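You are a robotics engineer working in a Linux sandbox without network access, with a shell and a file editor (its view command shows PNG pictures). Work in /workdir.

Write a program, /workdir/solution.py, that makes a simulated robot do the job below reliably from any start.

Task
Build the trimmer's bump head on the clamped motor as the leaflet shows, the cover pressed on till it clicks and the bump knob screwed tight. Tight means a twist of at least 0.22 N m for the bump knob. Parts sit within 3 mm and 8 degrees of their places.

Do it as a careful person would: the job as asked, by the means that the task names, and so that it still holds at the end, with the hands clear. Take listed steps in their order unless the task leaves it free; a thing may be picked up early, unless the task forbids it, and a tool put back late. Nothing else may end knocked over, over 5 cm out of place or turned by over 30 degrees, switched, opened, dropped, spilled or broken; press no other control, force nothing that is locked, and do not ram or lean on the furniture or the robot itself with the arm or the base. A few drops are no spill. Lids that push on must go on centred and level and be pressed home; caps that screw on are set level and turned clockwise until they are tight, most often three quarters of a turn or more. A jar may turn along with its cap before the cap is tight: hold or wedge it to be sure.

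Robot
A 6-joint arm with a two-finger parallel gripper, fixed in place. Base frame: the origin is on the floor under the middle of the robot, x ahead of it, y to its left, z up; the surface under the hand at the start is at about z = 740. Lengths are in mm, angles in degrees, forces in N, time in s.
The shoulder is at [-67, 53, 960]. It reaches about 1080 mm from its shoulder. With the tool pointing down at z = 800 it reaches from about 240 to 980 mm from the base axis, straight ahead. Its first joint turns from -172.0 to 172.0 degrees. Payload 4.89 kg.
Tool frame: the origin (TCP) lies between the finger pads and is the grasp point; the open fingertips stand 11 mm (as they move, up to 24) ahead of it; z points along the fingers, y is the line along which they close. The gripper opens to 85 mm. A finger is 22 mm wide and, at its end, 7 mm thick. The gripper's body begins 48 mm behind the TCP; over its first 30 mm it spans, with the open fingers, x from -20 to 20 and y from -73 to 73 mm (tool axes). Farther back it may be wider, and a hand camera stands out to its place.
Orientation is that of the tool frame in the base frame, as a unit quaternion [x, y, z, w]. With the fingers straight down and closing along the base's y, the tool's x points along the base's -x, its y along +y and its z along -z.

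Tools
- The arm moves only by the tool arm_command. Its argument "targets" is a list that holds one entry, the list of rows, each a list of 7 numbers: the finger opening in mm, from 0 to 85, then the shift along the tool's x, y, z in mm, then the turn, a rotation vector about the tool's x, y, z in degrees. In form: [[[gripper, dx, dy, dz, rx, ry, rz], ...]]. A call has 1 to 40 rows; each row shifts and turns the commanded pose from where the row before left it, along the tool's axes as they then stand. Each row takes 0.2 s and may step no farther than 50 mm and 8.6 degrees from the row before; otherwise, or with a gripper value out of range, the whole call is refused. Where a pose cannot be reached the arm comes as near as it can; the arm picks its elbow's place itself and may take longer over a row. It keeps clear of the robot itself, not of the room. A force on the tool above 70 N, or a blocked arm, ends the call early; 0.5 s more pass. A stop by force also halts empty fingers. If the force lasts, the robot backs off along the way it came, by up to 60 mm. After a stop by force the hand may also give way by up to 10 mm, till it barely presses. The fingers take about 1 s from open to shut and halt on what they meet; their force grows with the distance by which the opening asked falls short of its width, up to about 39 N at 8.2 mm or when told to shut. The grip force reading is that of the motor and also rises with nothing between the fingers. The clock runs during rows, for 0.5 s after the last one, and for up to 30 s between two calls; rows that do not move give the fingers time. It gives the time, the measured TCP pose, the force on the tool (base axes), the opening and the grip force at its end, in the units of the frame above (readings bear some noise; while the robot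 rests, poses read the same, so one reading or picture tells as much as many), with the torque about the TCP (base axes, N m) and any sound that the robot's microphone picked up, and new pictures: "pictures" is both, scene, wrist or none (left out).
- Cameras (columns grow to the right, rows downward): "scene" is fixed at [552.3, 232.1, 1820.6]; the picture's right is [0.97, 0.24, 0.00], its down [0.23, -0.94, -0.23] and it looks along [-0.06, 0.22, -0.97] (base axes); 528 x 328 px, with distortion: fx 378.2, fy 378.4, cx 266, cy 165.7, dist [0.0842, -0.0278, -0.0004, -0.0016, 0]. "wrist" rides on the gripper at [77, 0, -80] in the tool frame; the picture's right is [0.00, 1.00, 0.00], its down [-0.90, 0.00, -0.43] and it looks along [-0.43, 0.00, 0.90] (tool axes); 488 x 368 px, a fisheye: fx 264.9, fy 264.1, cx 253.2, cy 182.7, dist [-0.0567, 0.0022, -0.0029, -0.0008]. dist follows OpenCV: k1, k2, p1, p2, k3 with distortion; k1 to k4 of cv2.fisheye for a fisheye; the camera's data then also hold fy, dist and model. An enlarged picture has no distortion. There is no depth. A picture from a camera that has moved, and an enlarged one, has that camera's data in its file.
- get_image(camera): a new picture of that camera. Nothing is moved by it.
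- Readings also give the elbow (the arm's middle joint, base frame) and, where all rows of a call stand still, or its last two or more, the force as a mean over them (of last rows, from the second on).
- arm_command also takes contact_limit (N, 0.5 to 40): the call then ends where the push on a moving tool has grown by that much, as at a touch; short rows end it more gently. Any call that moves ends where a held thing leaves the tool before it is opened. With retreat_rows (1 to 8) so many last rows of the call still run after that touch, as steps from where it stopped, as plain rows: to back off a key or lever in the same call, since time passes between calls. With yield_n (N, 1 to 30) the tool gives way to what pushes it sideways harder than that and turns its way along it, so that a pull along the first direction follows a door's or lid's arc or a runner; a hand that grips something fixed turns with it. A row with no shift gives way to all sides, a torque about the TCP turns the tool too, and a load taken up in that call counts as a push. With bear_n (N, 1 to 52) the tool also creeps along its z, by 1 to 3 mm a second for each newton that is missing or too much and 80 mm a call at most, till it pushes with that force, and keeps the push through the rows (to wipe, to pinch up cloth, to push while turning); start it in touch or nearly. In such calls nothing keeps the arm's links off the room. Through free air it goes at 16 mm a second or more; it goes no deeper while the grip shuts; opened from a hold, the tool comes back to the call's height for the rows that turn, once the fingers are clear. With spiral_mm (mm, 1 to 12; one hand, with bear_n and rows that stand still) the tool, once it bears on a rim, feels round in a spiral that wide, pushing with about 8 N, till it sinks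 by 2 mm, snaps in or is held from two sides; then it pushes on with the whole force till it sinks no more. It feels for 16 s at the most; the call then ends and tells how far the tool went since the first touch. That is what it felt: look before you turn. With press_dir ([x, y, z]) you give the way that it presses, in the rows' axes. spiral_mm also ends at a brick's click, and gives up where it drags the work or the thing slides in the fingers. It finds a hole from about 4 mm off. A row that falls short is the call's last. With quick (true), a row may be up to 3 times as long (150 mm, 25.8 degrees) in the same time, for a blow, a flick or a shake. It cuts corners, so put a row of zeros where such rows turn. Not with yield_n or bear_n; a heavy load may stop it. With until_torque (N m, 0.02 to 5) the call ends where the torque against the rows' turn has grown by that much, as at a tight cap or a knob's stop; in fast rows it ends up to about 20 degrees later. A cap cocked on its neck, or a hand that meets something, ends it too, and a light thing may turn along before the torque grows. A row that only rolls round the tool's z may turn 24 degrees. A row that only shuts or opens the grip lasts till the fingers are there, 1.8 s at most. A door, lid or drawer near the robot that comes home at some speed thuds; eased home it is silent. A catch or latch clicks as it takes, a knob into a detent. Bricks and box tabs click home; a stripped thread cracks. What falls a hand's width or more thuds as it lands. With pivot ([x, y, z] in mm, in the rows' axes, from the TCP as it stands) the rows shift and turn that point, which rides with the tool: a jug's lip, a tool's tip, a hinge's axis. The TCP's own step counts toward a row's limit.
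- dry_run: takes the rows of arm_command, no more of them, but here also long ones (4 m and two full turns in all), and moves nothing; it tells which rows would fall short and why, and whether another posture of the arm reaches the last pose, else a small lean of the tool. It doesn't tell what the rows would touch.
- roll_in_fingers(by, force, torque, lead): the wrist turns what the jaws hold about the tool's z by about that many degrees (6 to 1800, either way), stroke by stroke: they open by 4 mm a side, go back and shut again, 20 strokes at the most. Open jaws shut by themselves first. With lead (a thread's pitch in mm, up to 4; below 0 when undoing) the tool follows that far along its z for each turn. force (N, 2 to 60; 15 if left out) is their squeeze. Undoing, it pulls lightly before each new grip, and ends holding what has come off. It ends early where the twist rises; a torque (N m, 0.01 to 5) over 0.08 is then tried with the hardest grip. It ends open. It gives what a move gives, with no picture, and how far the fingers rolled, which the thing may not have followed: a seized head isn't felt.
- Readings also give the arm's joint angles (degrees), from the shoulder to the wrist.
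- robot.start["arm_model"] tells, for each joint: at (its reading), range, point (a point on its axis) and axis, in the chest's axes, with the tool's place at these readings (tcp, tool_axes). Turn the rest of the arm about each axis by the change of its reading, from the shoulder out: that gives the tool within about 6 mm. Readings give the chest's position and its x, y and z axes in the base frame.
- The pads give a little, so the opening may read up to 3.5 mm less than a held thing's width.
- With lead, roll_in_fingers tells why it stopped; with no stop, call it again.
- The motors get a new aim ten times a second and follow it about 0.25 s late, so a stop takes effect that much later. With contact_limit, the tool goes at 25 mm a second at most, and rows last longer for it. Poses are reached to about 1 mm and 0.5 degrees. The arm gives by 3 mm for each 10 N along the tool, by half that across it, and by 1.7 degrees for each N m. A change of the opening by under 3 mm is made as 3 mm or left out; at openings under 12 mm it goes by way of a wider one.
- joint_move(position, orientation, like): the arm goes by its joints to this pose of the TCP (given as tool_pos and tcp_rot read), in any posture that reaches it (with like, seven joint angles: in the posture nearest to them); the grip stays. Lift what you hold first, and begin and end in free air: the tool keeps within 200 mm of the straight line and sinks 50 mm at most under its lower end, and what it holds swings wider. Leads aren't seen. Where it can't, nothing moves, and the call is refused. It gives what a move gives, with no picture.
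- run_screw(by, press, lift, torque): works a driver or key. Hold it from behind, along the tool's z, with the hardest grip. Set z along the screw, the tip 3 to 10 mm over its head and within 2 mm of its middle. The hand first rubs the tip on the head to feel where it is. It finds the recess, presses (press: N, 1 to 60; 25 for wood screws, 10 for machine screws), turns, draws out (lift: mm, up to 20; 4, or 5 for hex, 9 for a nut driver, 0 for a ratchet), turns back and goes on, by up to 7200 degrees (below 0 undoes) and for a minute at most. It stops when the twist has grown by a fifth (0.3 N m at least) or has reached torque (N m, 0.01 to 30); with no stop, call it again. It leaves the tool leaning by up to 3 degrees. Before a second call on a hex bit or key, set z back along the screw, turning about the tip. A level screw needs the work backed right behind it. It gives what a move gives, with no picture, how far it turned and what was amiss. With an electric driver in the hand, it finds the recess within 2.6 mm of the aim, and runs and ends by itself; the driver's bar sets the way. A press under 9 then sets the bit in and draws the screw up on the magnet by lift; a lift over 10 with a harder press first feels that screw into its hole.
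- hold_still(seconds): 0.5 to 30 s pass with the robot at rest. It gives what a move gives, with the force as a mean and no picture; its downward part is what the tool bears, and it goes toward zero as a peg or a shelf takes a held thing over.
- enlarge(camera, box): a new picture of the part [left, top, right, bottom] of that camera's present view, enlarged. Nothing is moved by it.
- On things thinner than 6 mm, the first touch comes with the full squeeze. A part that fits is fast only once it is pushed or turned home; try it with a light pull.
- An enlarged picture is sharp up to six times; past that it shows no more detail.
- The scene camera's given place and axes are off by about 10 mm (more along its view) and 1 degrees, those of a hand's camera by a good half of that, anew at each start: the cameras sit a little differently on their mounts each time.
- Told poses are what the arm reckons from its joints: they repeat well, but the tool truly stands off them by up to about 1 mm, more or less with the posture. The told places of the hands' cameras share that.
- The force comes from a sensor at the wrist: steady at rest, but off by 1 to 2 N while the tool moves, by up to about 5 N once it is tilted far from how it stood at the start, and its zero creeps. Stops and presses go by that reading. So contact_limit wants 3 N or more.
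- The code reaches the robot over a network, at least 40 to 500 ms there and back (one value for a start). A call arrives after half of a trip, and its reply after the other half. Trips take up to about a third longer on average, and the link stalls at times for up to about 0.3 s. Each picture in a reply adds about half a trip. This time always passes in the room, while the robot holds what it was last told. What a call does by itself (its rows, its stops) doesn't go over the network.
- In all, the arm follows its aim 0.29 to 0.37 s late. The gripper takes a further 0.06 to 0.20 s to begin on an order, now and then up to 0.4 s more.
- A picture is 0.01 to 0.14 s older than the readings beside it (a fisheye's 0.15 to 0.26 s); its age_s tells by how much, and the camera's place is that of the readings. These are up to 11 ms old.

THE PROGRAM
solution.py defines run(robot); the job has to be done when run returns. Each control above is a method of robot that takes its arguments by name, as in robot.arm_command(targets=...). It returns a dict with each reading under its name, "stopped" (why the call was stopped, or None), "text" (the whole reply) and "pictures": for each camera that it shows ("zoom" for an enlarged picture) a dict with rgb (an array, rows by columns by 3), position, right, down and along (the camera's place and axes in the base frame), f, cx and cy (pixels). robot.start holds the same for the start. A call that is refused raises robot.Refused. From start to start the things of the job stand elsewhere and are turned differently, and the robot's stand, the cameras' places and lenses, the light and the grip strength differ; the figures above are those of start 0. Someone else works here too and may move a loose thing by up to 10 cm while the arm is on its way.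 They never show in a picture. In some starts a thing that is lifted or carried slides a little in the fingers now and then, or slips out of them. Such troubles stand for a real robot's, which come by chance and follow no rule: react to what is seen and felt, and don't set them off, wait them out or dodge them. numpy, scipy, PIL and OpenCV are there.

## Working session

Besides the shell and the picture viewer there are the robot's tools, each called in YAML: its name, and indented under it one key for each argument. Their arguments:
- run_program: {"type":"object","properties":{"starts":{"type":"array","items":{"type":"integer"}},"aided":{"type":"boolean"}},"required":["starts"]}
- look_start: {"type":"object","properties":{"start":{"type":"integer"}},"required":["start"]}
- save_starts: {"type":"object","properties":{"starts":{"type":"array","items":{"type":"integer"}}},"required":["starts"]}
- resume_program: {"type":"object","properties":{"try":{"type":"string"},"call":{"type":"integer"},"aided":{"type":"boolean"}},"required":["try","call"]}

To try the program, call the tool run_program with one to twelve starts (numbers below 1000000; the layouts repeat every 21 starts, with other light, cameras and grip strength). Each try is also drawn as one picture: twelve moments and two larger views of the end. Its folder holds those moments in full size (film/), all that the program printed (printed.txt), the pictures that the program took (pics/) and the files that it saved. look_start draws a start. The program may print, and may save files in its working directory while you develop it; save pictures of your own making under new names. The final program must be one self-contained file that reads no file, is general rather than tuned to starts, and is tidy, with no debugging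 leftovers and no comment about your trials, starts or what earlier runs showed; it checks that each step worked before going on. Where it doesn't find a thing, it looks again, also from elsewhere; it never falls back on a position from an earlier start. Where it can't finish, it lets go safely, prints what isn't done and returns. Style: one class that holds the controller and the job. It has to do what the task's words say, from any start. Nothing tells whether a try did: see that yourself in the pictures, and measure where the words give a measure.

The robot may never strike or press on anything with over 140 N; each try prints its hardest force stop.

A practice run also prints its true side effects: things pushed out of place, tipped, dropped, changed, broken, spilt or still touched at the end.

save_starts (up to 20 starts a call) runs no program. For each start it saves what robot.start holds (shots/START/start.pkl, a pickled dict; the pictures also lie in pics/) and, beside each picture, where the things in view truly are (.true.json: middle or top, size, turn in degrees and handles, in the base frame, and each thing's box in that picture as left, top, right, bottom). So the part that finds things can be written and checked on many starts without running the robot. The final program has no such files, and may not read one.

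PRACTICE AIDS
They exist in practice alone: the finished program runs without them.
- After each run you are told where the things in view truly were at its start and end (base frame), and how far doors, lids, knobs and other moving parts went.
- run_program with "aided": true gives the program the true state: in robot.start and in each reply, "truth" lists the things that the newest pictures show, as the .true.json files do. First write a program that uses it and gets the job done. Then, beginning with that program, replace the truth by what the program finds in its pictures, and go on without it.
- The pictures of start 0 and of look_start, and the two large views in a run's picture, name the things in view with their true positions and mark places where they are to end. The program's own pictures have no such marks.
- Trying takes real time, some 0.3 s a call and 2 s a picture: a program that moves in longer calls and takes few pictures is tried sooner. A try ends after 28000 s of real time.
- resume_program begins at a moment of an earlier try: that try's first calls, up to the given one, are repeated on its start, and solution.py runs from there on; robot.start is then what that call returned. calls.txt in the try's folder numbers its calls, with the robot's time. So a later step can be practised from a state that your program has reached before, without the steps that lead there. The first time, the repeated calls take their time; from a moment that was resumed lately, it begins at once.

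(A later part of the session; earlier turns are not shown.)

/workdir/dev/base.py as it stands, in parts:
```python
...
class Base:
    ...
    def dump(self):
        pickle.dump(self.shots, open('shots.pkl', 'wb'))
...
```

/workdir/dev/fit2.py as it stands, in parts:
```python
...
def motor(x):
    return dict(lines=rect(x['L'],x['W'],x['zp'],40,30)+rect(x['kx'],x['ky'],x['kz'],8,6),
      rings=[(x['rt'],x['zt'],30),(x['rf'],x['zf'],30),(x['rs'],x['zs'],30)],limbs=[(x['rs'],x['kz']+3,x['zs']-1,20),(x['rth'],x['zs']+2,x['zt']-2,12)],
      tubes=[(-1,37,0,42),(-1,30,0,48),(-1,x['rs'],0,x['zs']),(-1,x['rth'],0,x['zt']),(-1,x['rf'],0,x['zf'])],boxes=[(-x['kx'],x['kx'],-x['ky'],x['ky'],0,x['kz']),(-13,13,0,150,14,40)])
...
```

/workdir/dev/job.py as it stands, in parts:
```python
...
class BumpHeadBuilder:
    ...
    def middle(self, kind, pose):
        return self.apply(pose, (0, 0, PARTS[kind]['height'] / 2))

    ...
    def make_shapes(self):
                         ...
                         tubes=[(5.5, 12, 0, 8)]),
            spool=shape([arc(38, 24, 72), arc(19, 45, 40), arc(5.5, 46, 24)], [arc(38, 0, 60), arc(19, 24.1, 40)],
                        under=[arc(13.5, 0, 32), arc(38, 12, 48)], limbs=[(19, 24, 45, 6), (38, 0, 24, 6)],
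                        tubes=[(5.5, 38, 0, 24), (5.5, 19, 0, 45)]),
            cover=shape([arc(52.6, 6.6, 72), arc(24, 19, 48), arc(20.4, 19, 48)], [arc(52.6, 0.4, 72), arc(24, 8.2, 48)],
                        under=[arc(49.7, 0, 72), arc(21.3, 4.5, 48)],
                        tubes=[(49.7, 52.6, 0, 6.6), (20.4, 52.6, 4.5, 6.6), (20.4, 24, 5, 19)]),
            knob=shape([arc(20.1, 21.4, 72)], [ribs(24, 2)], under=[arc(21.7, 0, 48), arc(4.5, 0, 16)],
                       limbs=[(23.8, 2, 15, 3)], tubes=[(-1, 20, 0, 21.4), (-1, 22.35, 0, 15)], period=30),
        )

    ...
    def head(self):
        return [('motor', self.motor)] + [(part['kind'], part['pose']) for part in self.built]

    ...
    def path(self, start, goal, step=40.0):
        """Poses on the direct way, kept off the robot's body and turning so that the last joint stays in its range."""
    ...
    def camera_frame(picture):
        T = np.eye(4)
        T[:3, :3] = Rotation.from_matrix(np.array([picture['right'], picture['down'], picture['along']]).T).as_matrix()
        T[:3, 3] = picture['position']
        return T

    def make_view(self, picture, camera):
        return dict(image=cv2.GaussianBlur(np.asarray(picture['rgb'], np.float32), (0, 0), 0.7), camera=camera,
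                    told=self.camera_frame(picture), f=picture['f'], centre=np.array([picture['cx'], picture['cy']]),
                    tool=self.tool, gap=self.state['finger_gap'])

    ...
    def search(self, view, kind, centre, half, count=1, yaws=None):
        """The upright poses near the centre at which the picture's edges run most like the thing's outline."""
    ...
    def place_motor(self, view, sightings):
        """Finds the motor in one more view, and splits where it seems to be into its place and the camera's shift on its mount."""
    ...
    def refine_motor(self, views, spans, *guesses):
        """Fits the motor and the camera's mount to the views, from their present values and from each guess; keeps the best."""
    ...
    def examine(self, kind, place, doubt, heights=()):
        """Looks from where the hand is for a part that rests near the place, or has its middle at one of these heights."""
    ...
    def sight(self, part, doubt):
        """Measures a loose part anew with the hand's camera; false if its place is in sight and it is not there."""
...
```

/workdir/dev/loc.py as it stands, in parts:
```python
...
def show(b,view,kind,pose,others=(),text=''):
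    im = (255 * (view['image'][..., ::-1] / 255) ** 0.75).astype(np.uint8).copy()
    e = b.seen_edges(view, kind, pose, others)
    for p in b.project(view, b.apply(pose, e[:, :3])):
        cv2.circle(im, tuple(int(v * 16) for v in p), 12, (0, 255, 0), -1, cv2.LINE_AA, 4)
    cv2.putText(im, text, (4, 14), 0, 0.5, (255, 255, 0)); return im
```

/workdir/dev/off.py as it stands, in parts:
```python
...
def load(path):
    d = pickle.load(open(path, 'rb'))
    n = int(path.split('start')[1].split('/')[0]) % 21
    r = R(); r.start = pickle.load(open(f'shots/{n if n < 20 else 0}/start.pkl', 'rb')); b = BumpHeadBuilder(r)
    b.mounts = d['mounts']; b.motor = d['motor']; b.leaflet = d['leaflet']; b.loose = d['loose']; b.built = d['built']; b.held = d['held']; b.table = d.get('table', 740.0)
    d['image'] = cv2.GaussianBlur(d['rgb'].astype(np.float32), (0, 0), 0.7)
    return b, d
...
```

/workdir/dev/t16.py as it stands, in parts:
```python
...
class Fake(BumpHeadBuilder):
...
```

run_program:
  starts: [145,146,147,148,149,150,151,152,153,154,155,156]
  aided: false

```text
start 145: the program ran to its end; ended at 736 s after 336 calls; force stops 0; side effects: none; picture: runs/040_start145/film.png
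truly, at the start (base frame, mm): spool housing middle [362.0, 546.0, 758.0], turned -56.0 degrees; line eyelet middle [753.0, 580.0, 748.0], turned 126.0 degrees; line eyelet middle [518.0, 565.0, 748.0], turned -115.0 degrees; coil spring middle [775.0, 232.0, 751.0], turned 83.0 degrees; thrust collar middle [459.0, 515.0, 744.0], turned -143.0 degrees; wound spool middle [881.0, 404.0, 763.0], turned 81.0 degrees; housing cover middle [538.0, 785.0, 749.0], turned 63.0 degrees; bump knob middle [650.0, 349.0, 753.0], turned -113.0 degrees
truly, at the end (base frame, mm): housing cover middle [619.0, 477.0, 830.0], turned 54.0 degrees; bump knob middle [619.0, 477.0, 853.0], turned -143.0 degrees; leaflet middle [913.0, 628.0, 873.0], turned -40.0 degrees

start 146: the program ran to its end; ended at 720 s after 339 calls; force stops 0; side effects: none; picture: runs/040_start146/film.png
truly, at the start (base frame, mm): spool housing middle [414.0, 473.0, 758.0], turned 48.0 degrees; line eyelet middle [583.0, 375.0, 748.0], turned -118.0 degrees; line eyelet middle [713.0, 538.0, 748.0], turned -54.0 degrees; coil spring middle [920.0, 328.0, 751.0], turned 18.0 degrees; thrust collar middle [793.0, 345.0, 744.0], turned -96.0 degrees; wound spool middle [844.0, 90.0, 763.0], turned -88.0 degrees; housing cover middle [590.0, 596.0, 749.0], turned -53.0 degrees; bump knob middle [877.0, 209.0, 753.0], turned 102.0 degrees
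truly, at the end (base frame, mm): housing cover middle [690.0, 407.0, 830.0], turned -71.0 degrees; bump knob middle [689.0, 407.0, 853.0], turned 110.0 degrees; leaflet middle [949.0, 607.0, 873.0], turned -64.0 degrees

start 147: the program ran to its end; ended at 653 s after 311 calls; force stops 0; side effects: none; picture: runs/040_start147/film.png
truly, at the start (base frame, mm): spool housing middle [518.0, 340.0, 758.0], turned 102.0 degrees; line eyelet middle [601.0, 570.0, 748.0], turned -22.0 degrees; line eyelet middle [599.0, 731.0, 748.0], turned -60.0 degrees; coil spring middle [512.0, 564.0, 751.0], turned -55.0 degrees; thrust collar middle [557.0, 581.0, 744.0], turned 113.0 degrees; wound spool middle [889.0, 241.0, 763.0], turned 128.0 degrees; housing cover middle [468.0, 658.0, 749.0], turned -74.0 degrees; bump knob middle [718.0, 310.0, 753.0], turned 120.0 degrees
truly, at the end (base frame, mm): housing cover middle [655.0, 442.0, 830.0], turned -94.0 degrees; bump knob middle [654.0, 442.0, 853.0], turned 111.0 degrees; leaflet middle [799.0, 734.0, 873.0], turned -45.0 degrees

start 148: the program ran to its end; ended at 747 s after 370 calls; force stops 0; side effects: none; picture: runs/040_start148/film.png
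truly, at the start (base frame, mm): spool housing middle [466.0, 641.0, 758.0], turned -51.0 degrees; line eyelet middle [721.0, 692.0, 748.0], turned 74.0 degrees; line eyelet middle [664.0, 393.0, 748.0], turned -75.0 degrees; coil spring middle [492.0, 472.0, 751.0], turned 148.0 degrees; thrust collar middle [619.0, 409.0, 744.0], turned 145.0 degrees; wound spool middle [883.0, 300.0, 763.0], turned -168.0 degrees; housing cover middle [310.0, 710.0, 749.0], turned 60.0 degrees; bump knob middle [848.0, 455.0, 753.0], turned -41.0 degrees
truly, at the end (base frame, mm): housing cover middle [619.0, 549.0, 830.0], turned 34.0 degrees; bump knob middle [618.0, 548.0, 853.0], turned -52.0 degrees; leaflet middle [866.0, 804.0, 873.0], turned -35.0 degrees
Trouble with the spool: the part slipped out of the fingers.

start 149: the program ran to its end; ended at 722 s after 323 calls; force stops 0; side effects: none; picture: runs/040_start149/film.png
truly, at the start (base frame, mm): spool housing middle [553.0, 591.0, 758.0], turned -31.0 degrees; line eyelet middle [804.0, 367.0, 748.0], turned 127.0 degrees; line eyelet middle [841.0, 500.0, 748.0], turned -98.0 degrees; coil spring middle [673.0, 375.0, 751.0], turned -128.0 degrees; thrust collar middle [702.0, 592.0, 744.0], turned -145.0 degrees; wound spool middle [725.0, 209.0, 763.0], turned -133.0 degrees; housing cover middle [419.0, 692.0, 749.0], turned 156.0 degrees; bump knob middle [827.0, 298.0, 753.0], turned 97.0 degrees
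truly, at the end (base frame, mm): housing cover middle [690.0, 478.0, 830.0], turned 135.0 degrees; bump knob middle [689.0, 478.0, 853.0], turned 105.0 degrees; leaflet middle [968.0, 705.0, 873.0], turned -50.0 degrees

start 150: the program ran to its end; ended at 707 s after 365 calls; force stops 0; side effects: none; picture: runs/040_start150/film.png
truly, at the start (base frame, mm): spool housing middle [465.0, 467.0, 758.0], turned -151.0 degrees; line eyelet middle [498.0, 332.0, 748.0], turned -72.0 degrees; line eyelet middle [663.0, 553.0, 748.0], turned -68.0 degrees; coil spring middle [989.0, 238.0, 751.0], turned 27.0 degrees; thrust collar middle [926.0, 325.0, 744.0], turned -25.0 degrees; wound spool middle [705.0, 160.0, 763.0], turned -155.0 degrees; housing cover middle [393.0, 704.0, 749.0], turned -139.0 degrees; bump knob middle [603.0, 353.0, 753.0], turned -127.0 degrees
truly, at the end (base frame, mm): housing cover middle [654.0, 443.0, 830.0], turned 179.0 degrees; bump knob middle [654.0, 442.0, 853.0], turned -129.0 degrees; leaflet middle [790.0, 774.0, 873.0], turned -54.0 degrees

start 151: the program ran to its end; ended at 1640 s after 534 calls; force stops 0; side effects: none; picture: runs/040_start151/film.png
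truly, at the start (base frame, mm): spool housing middle [486.0, 277.0, 758.0], turned -27.0 degrees; line eyelet middle [617.0, 568.0, 748.0], turned -163.0 degrees; line eyelet middle [623.0, 496.0, 748.0], turned -63.0 degrees; coil spring middle [588.0, 234.0, 751.0], turned 166.0 degrees; thrust collar middle [781.0, 390.0, 744.0], turned 54.0 degrees; wound spool middle [696.0, 124.0, 763.0], turned -168.0 degrees; housing cover middle [498.0, 525.0, 749.0], turned 154.0 degrees; bump knob middle [951.0, 262.0, 753.0], turned 78.0 degrees
truly, at the end (base frame, mm): spool housing middle [654.0, 372.0, 808.0], turned -46.0 degrees; line eyelet middle [622.0, 405.0, 810.0], turned 134.0 degrees; wound spool middle [654.0, 371.0, 818.0], turned -142.0 degrees; housing cover middle [654.0, 372.0, 830.0], turned 137.0 degrees; bump knob middle [763.0, 311.0, 752.0], turned 57.0 degrees
Trouble with the spool: the part slipped out of the fingers.
Trouble with the knob: the part slipped out of the fingers.
Trouble with the knob: the part slipped out of the fingers.
Stopped: the knob was not found. Not done: knob

start 152: the program ran to its end; ended at 807 s after 368 calls; force stops 0; side effects: none; picture: runs/040_start152/film.png
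truly, at the start (base frame, mm): spool housing middle [504.0, 465.0, 758.0], turned -52.0 degrees; line eyelet middle [569.0, 669.0, 748.0], turned -138.0 degrees; line eyelet middle [533.0, 610.0, 748.0], turned 12.0 degrees; coil spring middle [727.0, 501.0, 751.0], turned 163.0 degrees; thrust collar middle [765.0, 327.0, 744.0], turned -111.0 degrees; wound spool middle [629.0, 350.0, 763.0], turned 71.0 degrees; housing cover middle [385.0, 730.0, 749.0], turned -54.0 degrees; bump knob middle [694.0, 419.0, 753.0], turned 148.0 degrees
truly, at the end (base frame, mm): spool housing middle [619.0, 548.0, 808.0], turned -44.0 degrees; housing cover middle [619.0, 548.0, 830.0], turned -71.0 degrees; bump knob middle [619.0, 548.0, 853.0], turned 126.0 degrees; leaflet middle [893.0, 675.0, 873.0], turned -54.0 degrees

start 153: the program ran to its end; ended at 738 s after 340 calls; force stops 0; side effects: none; picture: runs/040_start153/film.png
truly, at the start (base frame, mm): spool housing middle [560.0, -421.0, 758.0], turned -22.0 degrees; line eyelet middle [745.0, -533.0, 748.0], turned -46.0 degrees; line eyelet middle [653.0, -509.0, 748.0], turned 88.0 degrees; coil spring middle [294.0, -574.0, 751.0], turned -28.0 degrees; thrust collar middle [493.0, -636.0, 744.0], turned -56.0 degrees; wound spool middle [444.0, -342.0, 763.0], turned 15.0 degrees; housing cover middle [582.0, -223.0, 749.0], turned 136.0 degrees; bump knob middle [383.0, -633.0, 753.0], turned 150.0 degrees
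truly, at the end (base frame, mm): housing cover middle [442.0, -513.0, 830.0], turned 106.0 degrees; bump knob middle [442.0, -513.0, 853.0], turned 141.0 degrees; leaflet middle [609.0, -786.0, 873.0], turned -137.0 degrees

start 154: the program ran to its end; ended at 753 s after 399 calls; force stops 0; side effects: none; picture: runs/040_start154/film.png
truly, at the start (base frame, mm): spool housing middle [475.0, 490.0, 758.0], turned -4.0 degrees; line eyelet middle [615.0, 685.0, 748.0], turned 127.0 degrees; line eyelet middle [668.0, 640.0, 748.0], turned 60.0 degrees; coil spring middle [865.0, 318.0, 751.0], turned -55.0 degrees; thrust collar middle [623.0, 352.0, 744.0], turned -178.0 degrees; wound spool middle [859.0, 498.0, 763.0], turned -41.0 degrees; housing cover middle [552.0, 752.0, 749.0], turned 147.0 degrees; bump knob middle [652.0, 273.0, 753.0], turned 45.0 degrees
truly, at the end (base frame, mm): housing cover middle [655.0, 513.0, 830.0], turned 132.0 degrees; bump knob middle [654.0, 513.0, 853.0], turned 50.0 degrees; leaflet middle [906.0, 737.0, 873.0], turned -35.0 degrees
Trouble with the eyelet: the part slipped out of the fingers.

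start 155: the program ran to its end; ended at 754 s after 357 calls; force stops 0; side effects: none; picture: runs/040_start155/film.png
truly, at the start (base frame, mm): spool housing middle [572.0, 637.0, 758.0], turned -32.0 degrees; line eyelet middle [633.0, 419.0, 748.0], turned 76.0 degrees; line eyelet middle [817.0, 530.0, 748.0], turned -169.0 degrees; coil spring middle [650.0, 596.0, 751.0], turned -43.0 degrees; thrust collar middle [846.0, 350.0, 744.0], turned -23.0 degrees; wound spool middle [744.0, 621.0, 763.0], turned -160.0 degrees; housing cover middle [415.0, 678.0, 749.0], turned -143.0 degrees; bump knob middle [755.0, 240.0, 753.0], turned 149.0 degrees
truly, at the end (base frame, mm): housing cover middle [690.0, 477.0, 830.0], turned -173.0 degrees; bump knob middle [689.0, 477.0, 853.0], turned 46.0 degrees; leaflet middle [958.0, 715.0, 873.0], turned -45.0 degrees

start 156: the program ran to its end; ended at 752 s after 336 calls; force stops 0; side effects: none; picture: runs/040_start156/film.png
truly, at the start (base frame, mm): spool housing middle [450.0, 383.0, 758.0], turned -139.0 degrees; line eyelet middle [540.0, 792.0, 748.0], turned -177.0 degrees; line eyelet middle [565.0, 395.0, 748.0], turned 76.0 degrees; coil spring middle [703.0, 463.0, 751.0], turned 92.0 degrees; thrust collar middle [577.0, 275.0, 744.0], turned -175.0 degrees; wound spool middle [763.0, 557.0, 763.0], turned 58.0 degrees; housing cover middle [290.0, 646.0, 749.0], turned 81.0 degrees; bump knob middle [835.0, 180.0, 753.0], turned 135.0 degrees
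truly, at the end (base frame, mm): housing cover middle [584.0, 513.0, 830.0], turned 56.0 degrees; bump knob middle [583.0, 513.0, 853.0], turned 161.0 degrees; leaflet middle [845.0, 760.0, 873.0], turned -41.0 degrees
Trouble with the spool: the part slipped out of the fingers.
```

View /workdir/runs/040_start151/film.png

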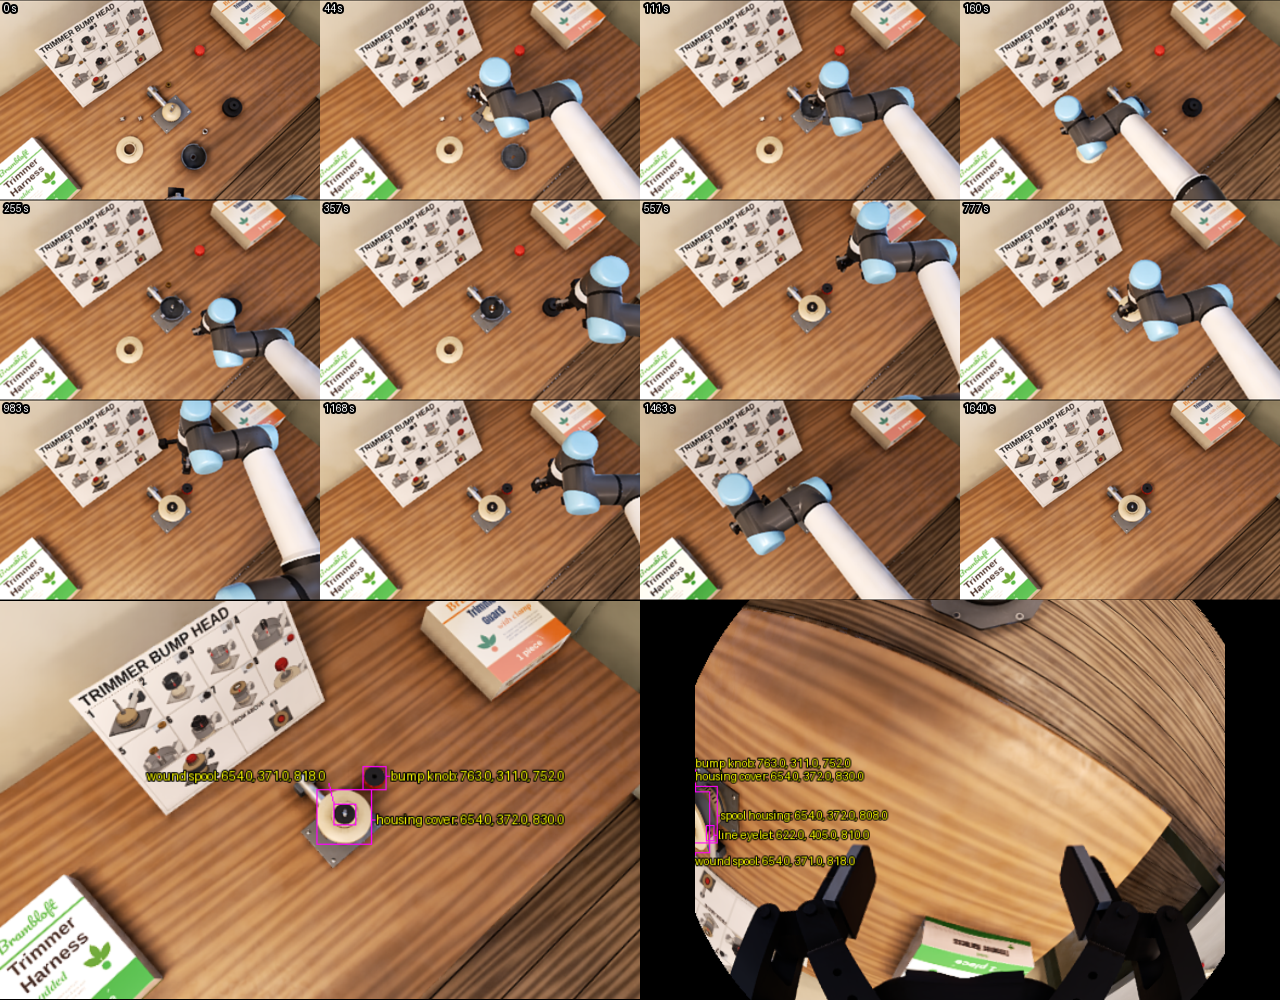

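```bash
cd /workdir; ls runs/040_start151/ runs/040_start151/pics | tr '\n' ' ' | cut -c1-3500; echo; sed -n 300,420p runs/040_start151/calls.txt | cut -c1-150
```

```text
runs/040_start151/: calls.txt film film.png pics printed.txt solution.py  runs/040_start151/pics: 000_scene.json 000_scene.png 000_wrist.json 000_wrist.png 004_zoom.json 004_zoom.png 005_zoom.json 005_zoom.png 006_zoom.json 006_zoom.png 007_zoom.json 007_zoom.png 008_zoom.json 008_zoom.png 009_zoom.json 009_zoom.png 010_zoom.json 010_zoom.png 011_zoom.json 011_zoom.png 012_zoom.json 012_zoom.png 013_zoom.json 013_zoom.png 014_zoom.json 014_zoom.png 015_zoom.json 015_zoom.png 016_zoom.json 016_zoom.png 017_zoom.json 017_zoom.png 018_zoom.json 018_zoom.png 019_zoom.json 019_zoom.png 023_zoom.json 023_zoom.png 025_zoom.json 025_zoom.png 026_zoom.json 026_zoom.png 029_zoom.json 029_zoom.png 030_zoom.json 030_zoom.png 032_zoom.json 032_zoom.png 033_zoom.json 033_zoom.png 036_zoom.json 036_zoom.png 037_zoom.json 037_zoom.png 041_zoom.json 041_zoom.png 042_zoom.json 042_zoom.png 045_zoom.json 045_zoom.png 046_zoom.json 046_zoom.png 048_zoom.json 048_zoom.png 049_zoom.json 049_zoom.png 052_zoom.json 052_zoom.png 053_zoom.json 053_zoom.png 057_zoom.json 057_zoom.png 058_zoom.json 058_zoom.png 063_zoom.json 063_zoom.png 066_zoom.json 066_zoom.png 075_zoom.json 075_zoom.png 087_zoom.json 087_zoom.png 093_zoom.json 093_zoom.png 098_zoom.json 098_zoom.png 100_zoom.json 100_zoom.png 101_zoom.json 101_zoom.png 105_zoom.json 105_zoom.png 106_zoom.json 106_zoom.png 111_zoom.json 111_zoom.png 114_zoom.json 114_zoom.png 128_zoom.json 128_zoom.png 139_zoom.json 139_zoom.png 144_zoom.json 144_zoom.png 149_zoom.json 149_zoom.png 151_zoom.json 151_zoom.png 165_zoom.json 165_zoom.png 176_zoom.json 176_zoom.png 181_zoom.json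 181_zoom.png 186_zoom.json 186_zoom.png 188_zoom.json 188_zoom.png 202_zoom.json 202_zoom.png 207_zoom.json 207_zoom.png 212_zoom.json 212_zoom.png 217_zoom.json 217_zoom.png 219_zoom.json 219_zoom.png 233_zoom.json 233_zoom.png 240_zoom.json 240_zoom.png 246_zoom.json 246_zoom.png 250_zoom.json 250_zoom.png 252_zoom.json 252_zoom.png 268_zoom.json 268_zoom.png 269_zoom.json 269_zoom.png 274_zoom.json 274_zoom.png 276_zoom.json 276_zoom.png 285_zoom.json 285_zoom.png 294_zoom.json 294_zoom.png 300_zoom.json 300_zoom.png 304_zoom.json 304_zoom.png 306_zoom.json 306_zoom.png 313_zoom.json 313_zoom.png 321_zoom.json 321_zoom.png 336_zoom.json 336_zoom.png 340_zoom.json 340_zoom.png 342_zoom.json 342_zoom.png 355_zoom.json 355_zoom.png 356_zoom.json 356_zoom.png 359_zoom.json 359_zoom.png 362_zoom.json 362_zoom.png 372_zoom.json 372_zoom.png 373_zoom.json 373_zoom.png 380_zoom.json 380_zoom.png 385_zoom.json 385_zoom.png 386_zoom.json 386_zoom.png 391_zoom.json 391_zoom.png 392_zoom.json 392_zoom.png 398_zoom.json 398_zoom.png 404_zoom.json 404_zoom.png 405_zoom.json 405_zoom.png 409_zoom.json 409_zoom.png 410_zoom.json 410_zoom.png 417_zoom.json 417_zoom.png 422_zoom.json 422_zoom.png 423_zoom.json 423_zoom.png 428_zoom.json 428_zoom.png 429_zoom.json 429_zoom.png 430_zoom.json 430_zoom.png 431_zoom.json 431_zoom.png 432_zoom.json 432_zoom.png 435_zoom.json 435_zoom.png 436_zoom.json 436_zoom.png 437_zoom.json 437_zoom.png 438_zoom.json 438_zoom.png 440_zoom.json 440_zoom.png 442_zoom.json 442_zoom.png 443_zoom.json 443_zoom.png 444_zoom.json 444_zoom.png 445_zoom.json 445_zoom.png 447_zoom.json 447_zoom.png 448_zoom.json 448_zoom.png 449_zoom.json 449_zoom.png 452_zoom.json 452_zoom.png 453_zoom.json 453_zoom.png 454_zoom.json 454_zoom.png 455_zoom.json 455_zoom.png 458_zoom.json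 458_zoom.png 459_zoom.json 459_zoom.png 460_zoom.json 460_zoom.

300 461.1 s arm_command
301 462.5 s arm_command
302 462.7 s enlarge
303 465.4 s arm_command
304 465.6 s enlarge
305 467.0 s arm_command
306 468.0 s arm_command
307 468.9 s arm_command
308 469.9 s arm_command
309 472.1 s arm_command
310 474.0 s arm_command
311 475.6 s arm_command
312 479.7 s arm_command
313 481.1 s arm_command
314 483.1 s arm_command
315 485.2 s arm_command
316 485.4 s enlarge
317 485.9 s enlarge
318 487.8 s arm_command
319 489.6 s arm_command
320 489.8 s enlarge
321 492.5 s arm_command
322 492.7 s enlarge
323 494.1 s arm_command
324 495.1 s arm_command
325 497.2 s arm_command
326 499.2 s arm_command
327 500.8 s arm_command
328 503.8 s arm_command
329 505.2 s arm_command
330 507.2 s arm_command
331 509.4 s arm_command
332 509.5 s enlarge
333 509.9 s enlarge
334 524.4 s arm_command
335 524.6 s dry_run
336 528.6 s arm_command
337 528.7 s dry_run
338 530.1 s arm_command
339 530.3 s enlarge
340 531.4 s dry_run
341 533.3 s arm_command
342 533.5 s dry_run
343 538.4 s arm_command
344 538.5 s enlarge
345 539.2 s enlarge
346 551.8 s dry_run
347 556.5 s arm_command
348 558.1 s arm_command
349 558.3 s enlarge
350 558.8 s enlarge
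351 572.2 s arm_command
352 572.5 s dry_run
353 576.0 s arm_command
354 576.2 s dry_run
355 577.6 s arm_command
356 577.8 s enlarge
357 578.9 s dry_run
358 581.0 s arm_command
359 581.2 s dry_run
360 586.0 s arm_command
361 586.2 s enlarge
362 586.8 s enlarge
363 599.3 s dry_run
364 603.6 s arm_command
365 605.0 s arm_command
366 605.2 s enlarge
367 605.6 s enlarge
368 619.2 s arm_command
369 619.4 s dry_run
370 622.9 s arm_command
371 623.1 s dry_run
372 624.4 s arm_command
373 624.6 s enlarge
374 625.7 s dry_run
375 627.9 s arm_command
376 628.0 s dry_run
377 632.9 s arm_command
378 633.1 s enlarge
379 633.7 s enlarge
380 646.8 s dry_run
381 651.2 s arm_command
382 652.6 s arm_command
383 652.8 s enlarge
384 653.2 s enlarge
385 665.7 s enlarge
386 675.1 s enlarge
387 688.0 s enlarge
388 702.4 s arm_command
389 702.5 s enlarge
390 703.1 s enlarge
391 716.8 s enlarge
392 726.2 s enlarge
393 737.7 s enlarge
394 750.8 s arm_command
395 751.0 s enlarge
396 751.2 s enlarge
397 764.0 s enlarge
398 777.0 s enlarge
399 791.5 s enlarge
400 805.8 s enlarge
401 819.8 s enlarge
402 837.8 s arm_command
403 838.0 s enlarge
404 838.6 s enlarge
405 853.7 s enlarge
406 862.5 s enlarge
407 878.3 s arm_command
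408 878.4 s enlarge
409 878.7 s enlarge
410 893.6 s enlarge
411 909.8 s enlarge
412 924.8 s enlarge
413 942.2 s enlarge
414 964.9 s arm_command
415 965.0 s enlarge
416 965.6 s enlarge
417 982.6 s enlarge
418 997.7 s arm_command
419 997.9 s enlarge
420 998.1 s enlarge
```

```bash
cd /workdir; python3 - <<'E'
import cv2,numpy as np,glob
fs=[f for f in sorted(glob.glob('runs/040_start151/pics/*_zoom.png')) if 335<=int(f.split('/')[-1][:3])<=432]
ims=[]
for f in fs:
    im=cv2.resize(cv2.imread(f),(250,250)); cv2.putText(im,f.split('/')[-1][:3],(4,16),0,0.6,(255,255,0),2); ims.append(im)
ims+=[0*ims[0]]*(-len(ims)%7)
cv2.imwrite('v/k.png',np.vstack([np.hstack(ims[i:i+7]) for i in range(0,len(ims),7)]))
E
cat runs/040_start151/pics/359_zoom.json | cut -c1-900
```

```text
{"position": [800.2, 212.7, 909.0], "right": [-0.2805, 0.9599, 0.0075], "down": [0.8719, 0.2515, 0.4202], "along": [0.4015, 0.1243, -0.9074], "f": 828.9, "cx": 244.4, "cy": 246.2, "age_s": 0.173}
```

View /workdir/v/k.png

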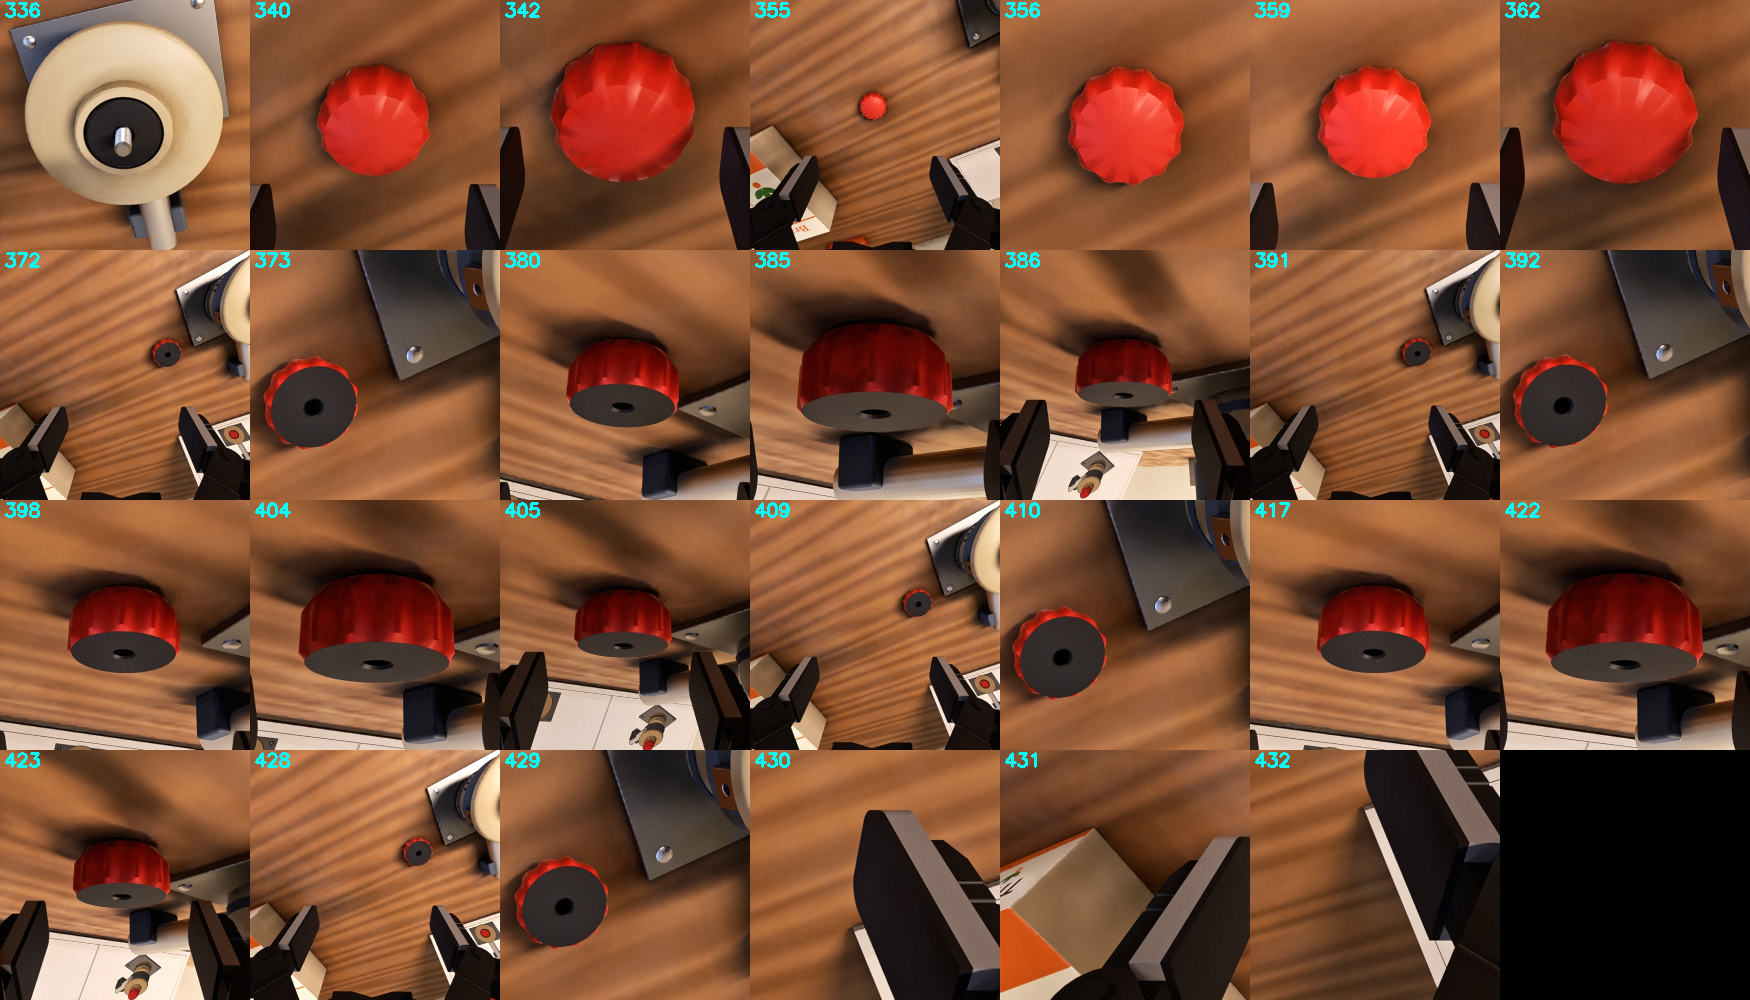

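```bash
cd /workdir; cat > dev/t44.py <<'E'
from t16 import *
import json,os
RUN='runs/040_start151'
def pic(n):
    d=json.load(open(RUN+'/pics/%03d_zoom.json'%n)); d['rgb']=cv2.imread(RUN+'/pics/%03d_zoom.png'%n)[...,::-1]; return d
def builder():
    r=R(); r.start=pickle.load(open('shots/4/start.pkl','rb')); b=Fake(r)
    b.state=dict(b.state)
    return b
def view(b,n,gap=85):
    p=pic(n); T=b.camera_frame(p)@b.inv(b.lens)
    b.state=dict(tool_pos=T[:3,3],tcp_rot=Rotation.from_matrix(T[:3,:3]).as_quat(),finger_gap=gap)
    return b.make_view(p,'wrist')
def setup():
    b=builder()
    if os.path.exists('dev/c151.pkl'):
        b.motor,b.mounts['wrist']=pickle.load(open('dev/c151.pkl','rb'))
    else:
        ns=[23,25,26,29,30,32,33,36,37,41,42,45,46,48,49,52,53,57,58]; vs=[view(b,n) for n in ns]
        b.motor=max((b.search(vs[0],'motor',(654,372,740),30)[0],),key=lambda x:x[0])[1]
        views,s=[],[]
        for i,v in enumerate(vs):
            views.append(v)
            if i==0 or i%2: b.refine_motor(views,(16,10,6,3),b.place_motor(v,s))
        print('q',b.refine_motor(views,(5,3,2,2)),b.motor[:3,3],b.mounts['wrist'][:3,3])
        pickle.dump((b.motor,b.mounts['wrist']),open('dev/c151.pkl','wb'))
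    b.table=b.motor[2,3]
    return b
def trial(b,pr=True):
    ims=[]; out=[]
    for first,seq in ((373,(380,385)),(392,(398,404)),(410,(417,422))):
        b.v=view(b,first); b.loose=[]; got=[]
        b.note=lambda kind,m,P,need: got.append((m,P))
        b.examine('knob',(765,313,b.table),12); m,P=got[0]
        out.append('%d %.2f t%.0f %s'%(first,m,np.degrees(np.arccos(P[2,2])),np.round(b.middle('knob',P)-(763,311,752),1).tolist())); ims.append(show(b,b.v,'knob',P,b.head(),'%.2f'%m))
        part=dict(kind='knob',pose=P)
        for n,d in zip(seq,(22,10)):
            b.v=view(b,n,59); ok=b.sight(part,d); m,P=b.res
            out.append('%d %.2f t%.0f %s'%(n,m,np.degrees(np.arccos(P[2,2])),np.round(b.middle('knob',P)-(763,311,752),1).tolist()) if P is not None else '%d none'%n)
            ims.append(show(b,b.v,'knob',P if P is not None else part['pose'],b.head(),'%.2f'%m))
    print(' | '.join(out))
    return ims
if __name__=='__main__':
    ims=trial(setup())
    cv2.imwrite('v/k.png',np.vstack([np.hstack(ims[i:i+3]) for i in (0,3,6)]))
E
export OMP_NUM_THREADS=1 OPENBLAS_NUM_THREADS=1; time python3 dev/t44.py
```

```text
q 0.8824017708909795 [653.9 370.3 739.5] [ 1.6  1.7 -5.5]
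373 1.43 t178 [-0.0, -0.2, 0.9] | 380 1.06 t178 [1.4, 5.1, -2.6] | 385 0.62 t178 [-2.5, 10.5, -2.8] | 392 1.45 t178 [-0.1, -0.0, 0.6] | 398 1.23 t179 [1.2, 4.6, -2.5] | 404 0.65 t178 [0.5, 9.8, -3.1] | 410 1.37 t177 [-0.3, 0.6, -0.6] | 417 1.16 t179 [1.1, 4.2, -2.4] | 422 0.56 t178 [-0.5, 9.9, -3.0]
real	0m35.592s
user	0m37.911s
sys	0m0.804s
```

View /workdir/v/k.png

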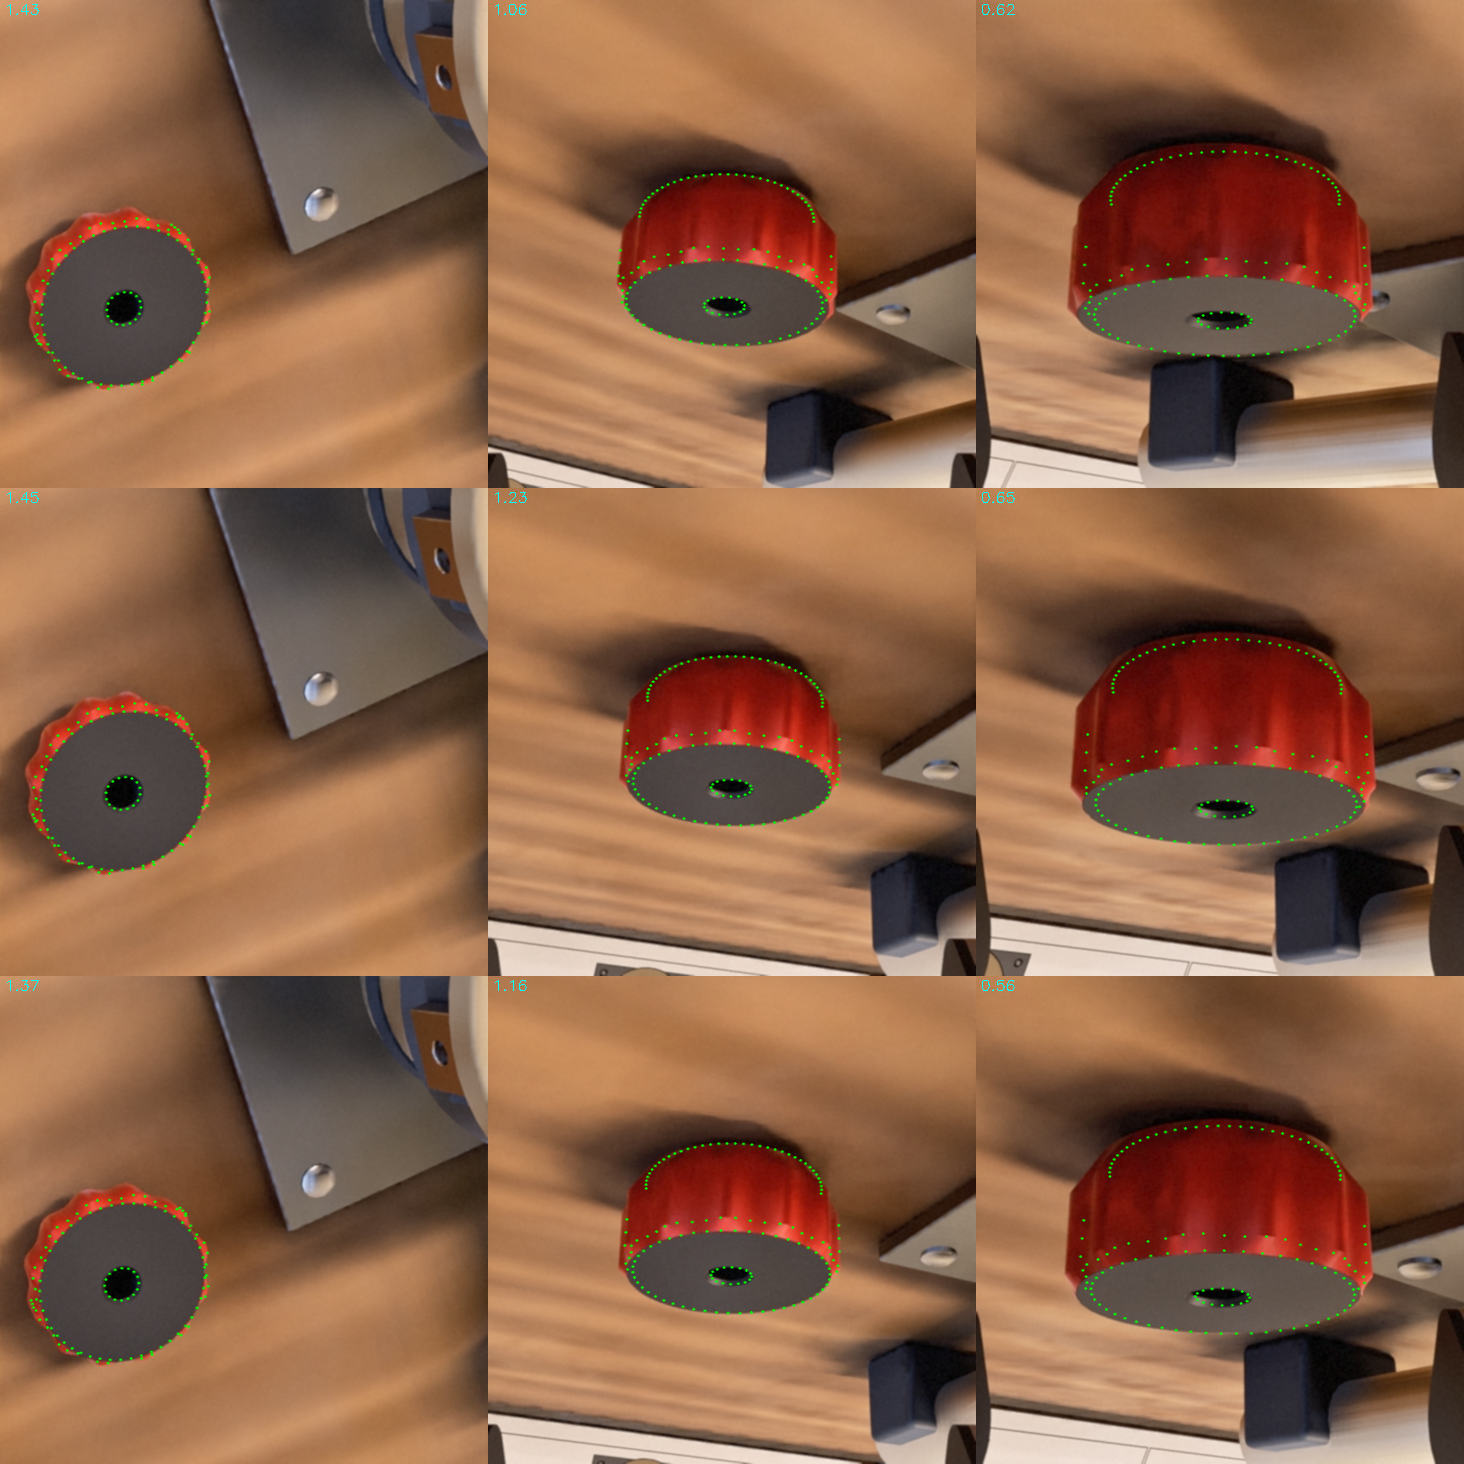

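```bash
cd /workdir; sed -i 's/tubes=\[(-1, 20, 0, 21.4), (-1, 22.35, 0, 15)\]/tubes=[(-1, 6, 0, 25), (-1, 20, 0, 21.4), (-1, 22.35, 0, 15)]/' dev/job.py; grep -n "22.35" dev/job.py; export OMP_NUM_THREADS=1 OPENBLAS_NUM_THREADS=1; python3 dev/t44.py; cat dev/r7.py; cat dev/flip.py; cat dev/seg.sh
```

```text
214:                       limbs=[(23.8, 2, 15, 3)], tubes=[(-1, 6, 0, 25), (-1, 20, 0, 21.4), (-1, 22.35, 0, 15)], period=30),
373 1.44 t178 [-0.5, -0.3, 1.4] | 380 1.44 t179 [0.3, 0.7, -0.2] | 385 1.30 t179 [-0.1, 1.3, -0.1] | 392 1.47 t179 [-0.2, -0.8, 1.9] | 398 1.33 t180 [0.2, 0.2, -0.3] | 404 1.29 t180 [0.3, 1.0, -0.3] | 410 1.47 t179 [-0.3, -0.5, 1.5] | 417 1.34 t179 [0.3, 0.1, -0.2] | 422 1.27 t179 [0.2, 1.0, -0.2]

class Bare(BumpHeadBuilder):
    def screw_knob(b, seat):
        robot = b.robot
        def knob():
            r = robot.get_image(camera='wrist')
            t = [t for t in r['truth'] if t['name'] == 'bump knob'][0]
            b.kz = t['centre'][2]
            return t['yaw']
        last = knob(); total = 0
        def went():
            nonlocal last, total
            k = knob(); total += b.wrap(last - k); last = k
            return total
        print('start', b.height_over(seat), b.kz)
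        pivot = [float(v) for v in b.held['in_hand'][:2, 3]] + [0.0]
        b.send([[0] * 6] * 3, bear_n=5)
        b.send([[0, 0, 0, 0, 0, 8]] * 16, bear_n=5, until_torque=KNOB_TORQUE, pivot=pivot)
        print('started', went(), b.kz)
        b.let_go(rise=0.1)
        xy = seat[:2, 3]; z0 = b.tool[2, 3]
        def regrip(turn=60):
            b.jaws(60)
            grip = b.upright((*xy, z0 - (total - 128) * 1.25 / 360), b.bearing(xy) + turn)
            b.move(grip); b.settle(grip); b.jaws(0)
        for k in range(30):
            regrip()
            stop = b.send([[0, 0, 1.25 * 4 / 360, 0, 0, 4]] * 30, until_torque=0.12)
            print('stroke', went(), b.kz, bool(stop), b.state['torque'][2])
            if stop and total > 1500: break
        for k in range(3):
            regrip(); out = []
            for i in range(12):
                b.send([[0, 0, 1.25 * 2 / 360, 0, 0, 2]] * 4)
                t, h = b.state['torque'][2], b.state.get('heard'); b.state = robot.hold_still(seconds=0.5)
                out.append('%.0f:%.2f/%.2f%s' % (went(), t, b.state['torque'][2], h or ''))
            print(*out, b.kz)
        b.jaws(60); b.lift(50)
        raise SystemError

def run(robot):
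    b = Bare(robot)
    b.prepare()
    try:
        b.install('knob', b.seat_of(*STEPS[-1]))
    except SystemError:
        pass

class Flipper(Traced):
    """Turns the cover over on purpose and practises righting it, with several ways of letting go."""
    spoil = False; way = None
    def grips(self, kind):
        for g in super().grips(kind):
            if not self.spoil or abs(np.degrees(np.arctan2(g['pose'][0, 2], -g['pose'][2, 2])) ) > 0 and -g['pose'][2, 2] < 0.76: yield g
    def shot(self, label):
        r = self.robot.get_image(camera='wrist')
        t = [t for t in r['truth'] if t['name'] == NAMES['cover']]
        self.log('SHOT', label, (t[0]['tilt'], np.round(t[0]['centre']).tolist()) if t else None, np.round(self.tool[:3, 3]).tolist())
        self.shots.append(np.asarray(r['pictures']['wrist']['rgb'])[::2, ::2, ::-1])
    watch = False
    def let_go(self, rise=50):
        super().let_go(rise)
        if self.way is not None: self.shots = []; self.shot('open'); self.watch = 4
    def move(self, goal, step=40.0, **o):
        r = super().move(goal, step, **o)
        if self.watch:
            self.watch -= 1; self.shot('away')
        return r
    def build(self):
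        global SLOPE, BACK
        rng = np.random.default_rng(int(abs(self.robot.start['pictures']['scene']['rgb'].astype(np.int64).sum())))
        self.prepare()
        seat = self.motor @ self.frame((0, 0, 80))
        ways = [WAYS[i] for i in rng.permutation(len(WAYS))]
        for _ in range(9):
            if not ways: break
            try:
                part = self.find('cover', seat)
                self.spoil, self.way = part['pose'][2, 2] > 0.7, None
                if not self.pick(part): continue
                if self.spoil: self.held['in_hand'] = self.held['in_hand'] @ self.frame((0, 0, 19), (180, 0, 0))
                else: SLOPE, BACK = self.way = ways.pop()
                self.set_down()
                self.find('cover', seat)
                t = [t['tilt'] for t in self.robot.last_truth if t['name'] == NAMES['cover']]
                self.log('FLIP', 'spoil' if self.spoil else self.way, t)
                self.vain = []
            except (InterruptedError, RuntimeError) as e:
                self.depth = 0; self.log('TROUBLE', e)
                if isinstance(e, RuntimeError): return
WAYS = [(35, 60), (45, 70), (25, 80)]
def run(robot):
    b = Flipper(Spy(robot))
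    try:
        b.build()
    except Exception:
        print(traceback.format_exc()[-600:])
#!/bin/bash
# seg.sh run start kind [lines]: the log from the drop of a kind on
sed -n "/DROP $3/,/RESULT $3/p" runs/$1_start$2/log.txt | sed 's/ *| z.*//; s/  */ /g; s/true-est/e/; s/moved/mv/; s/\.0\([],]\)/\1/g' | grep -v "> None$" | awk -v lim=${5:-0.8} '{ if ($3=="note") { for(i=1;i<=NF;i++) if($i=="m" && $(i+1)<lim) next } print }' | cut -d' ' -f3- | cut -c1-150 | head -${4:-30}
```

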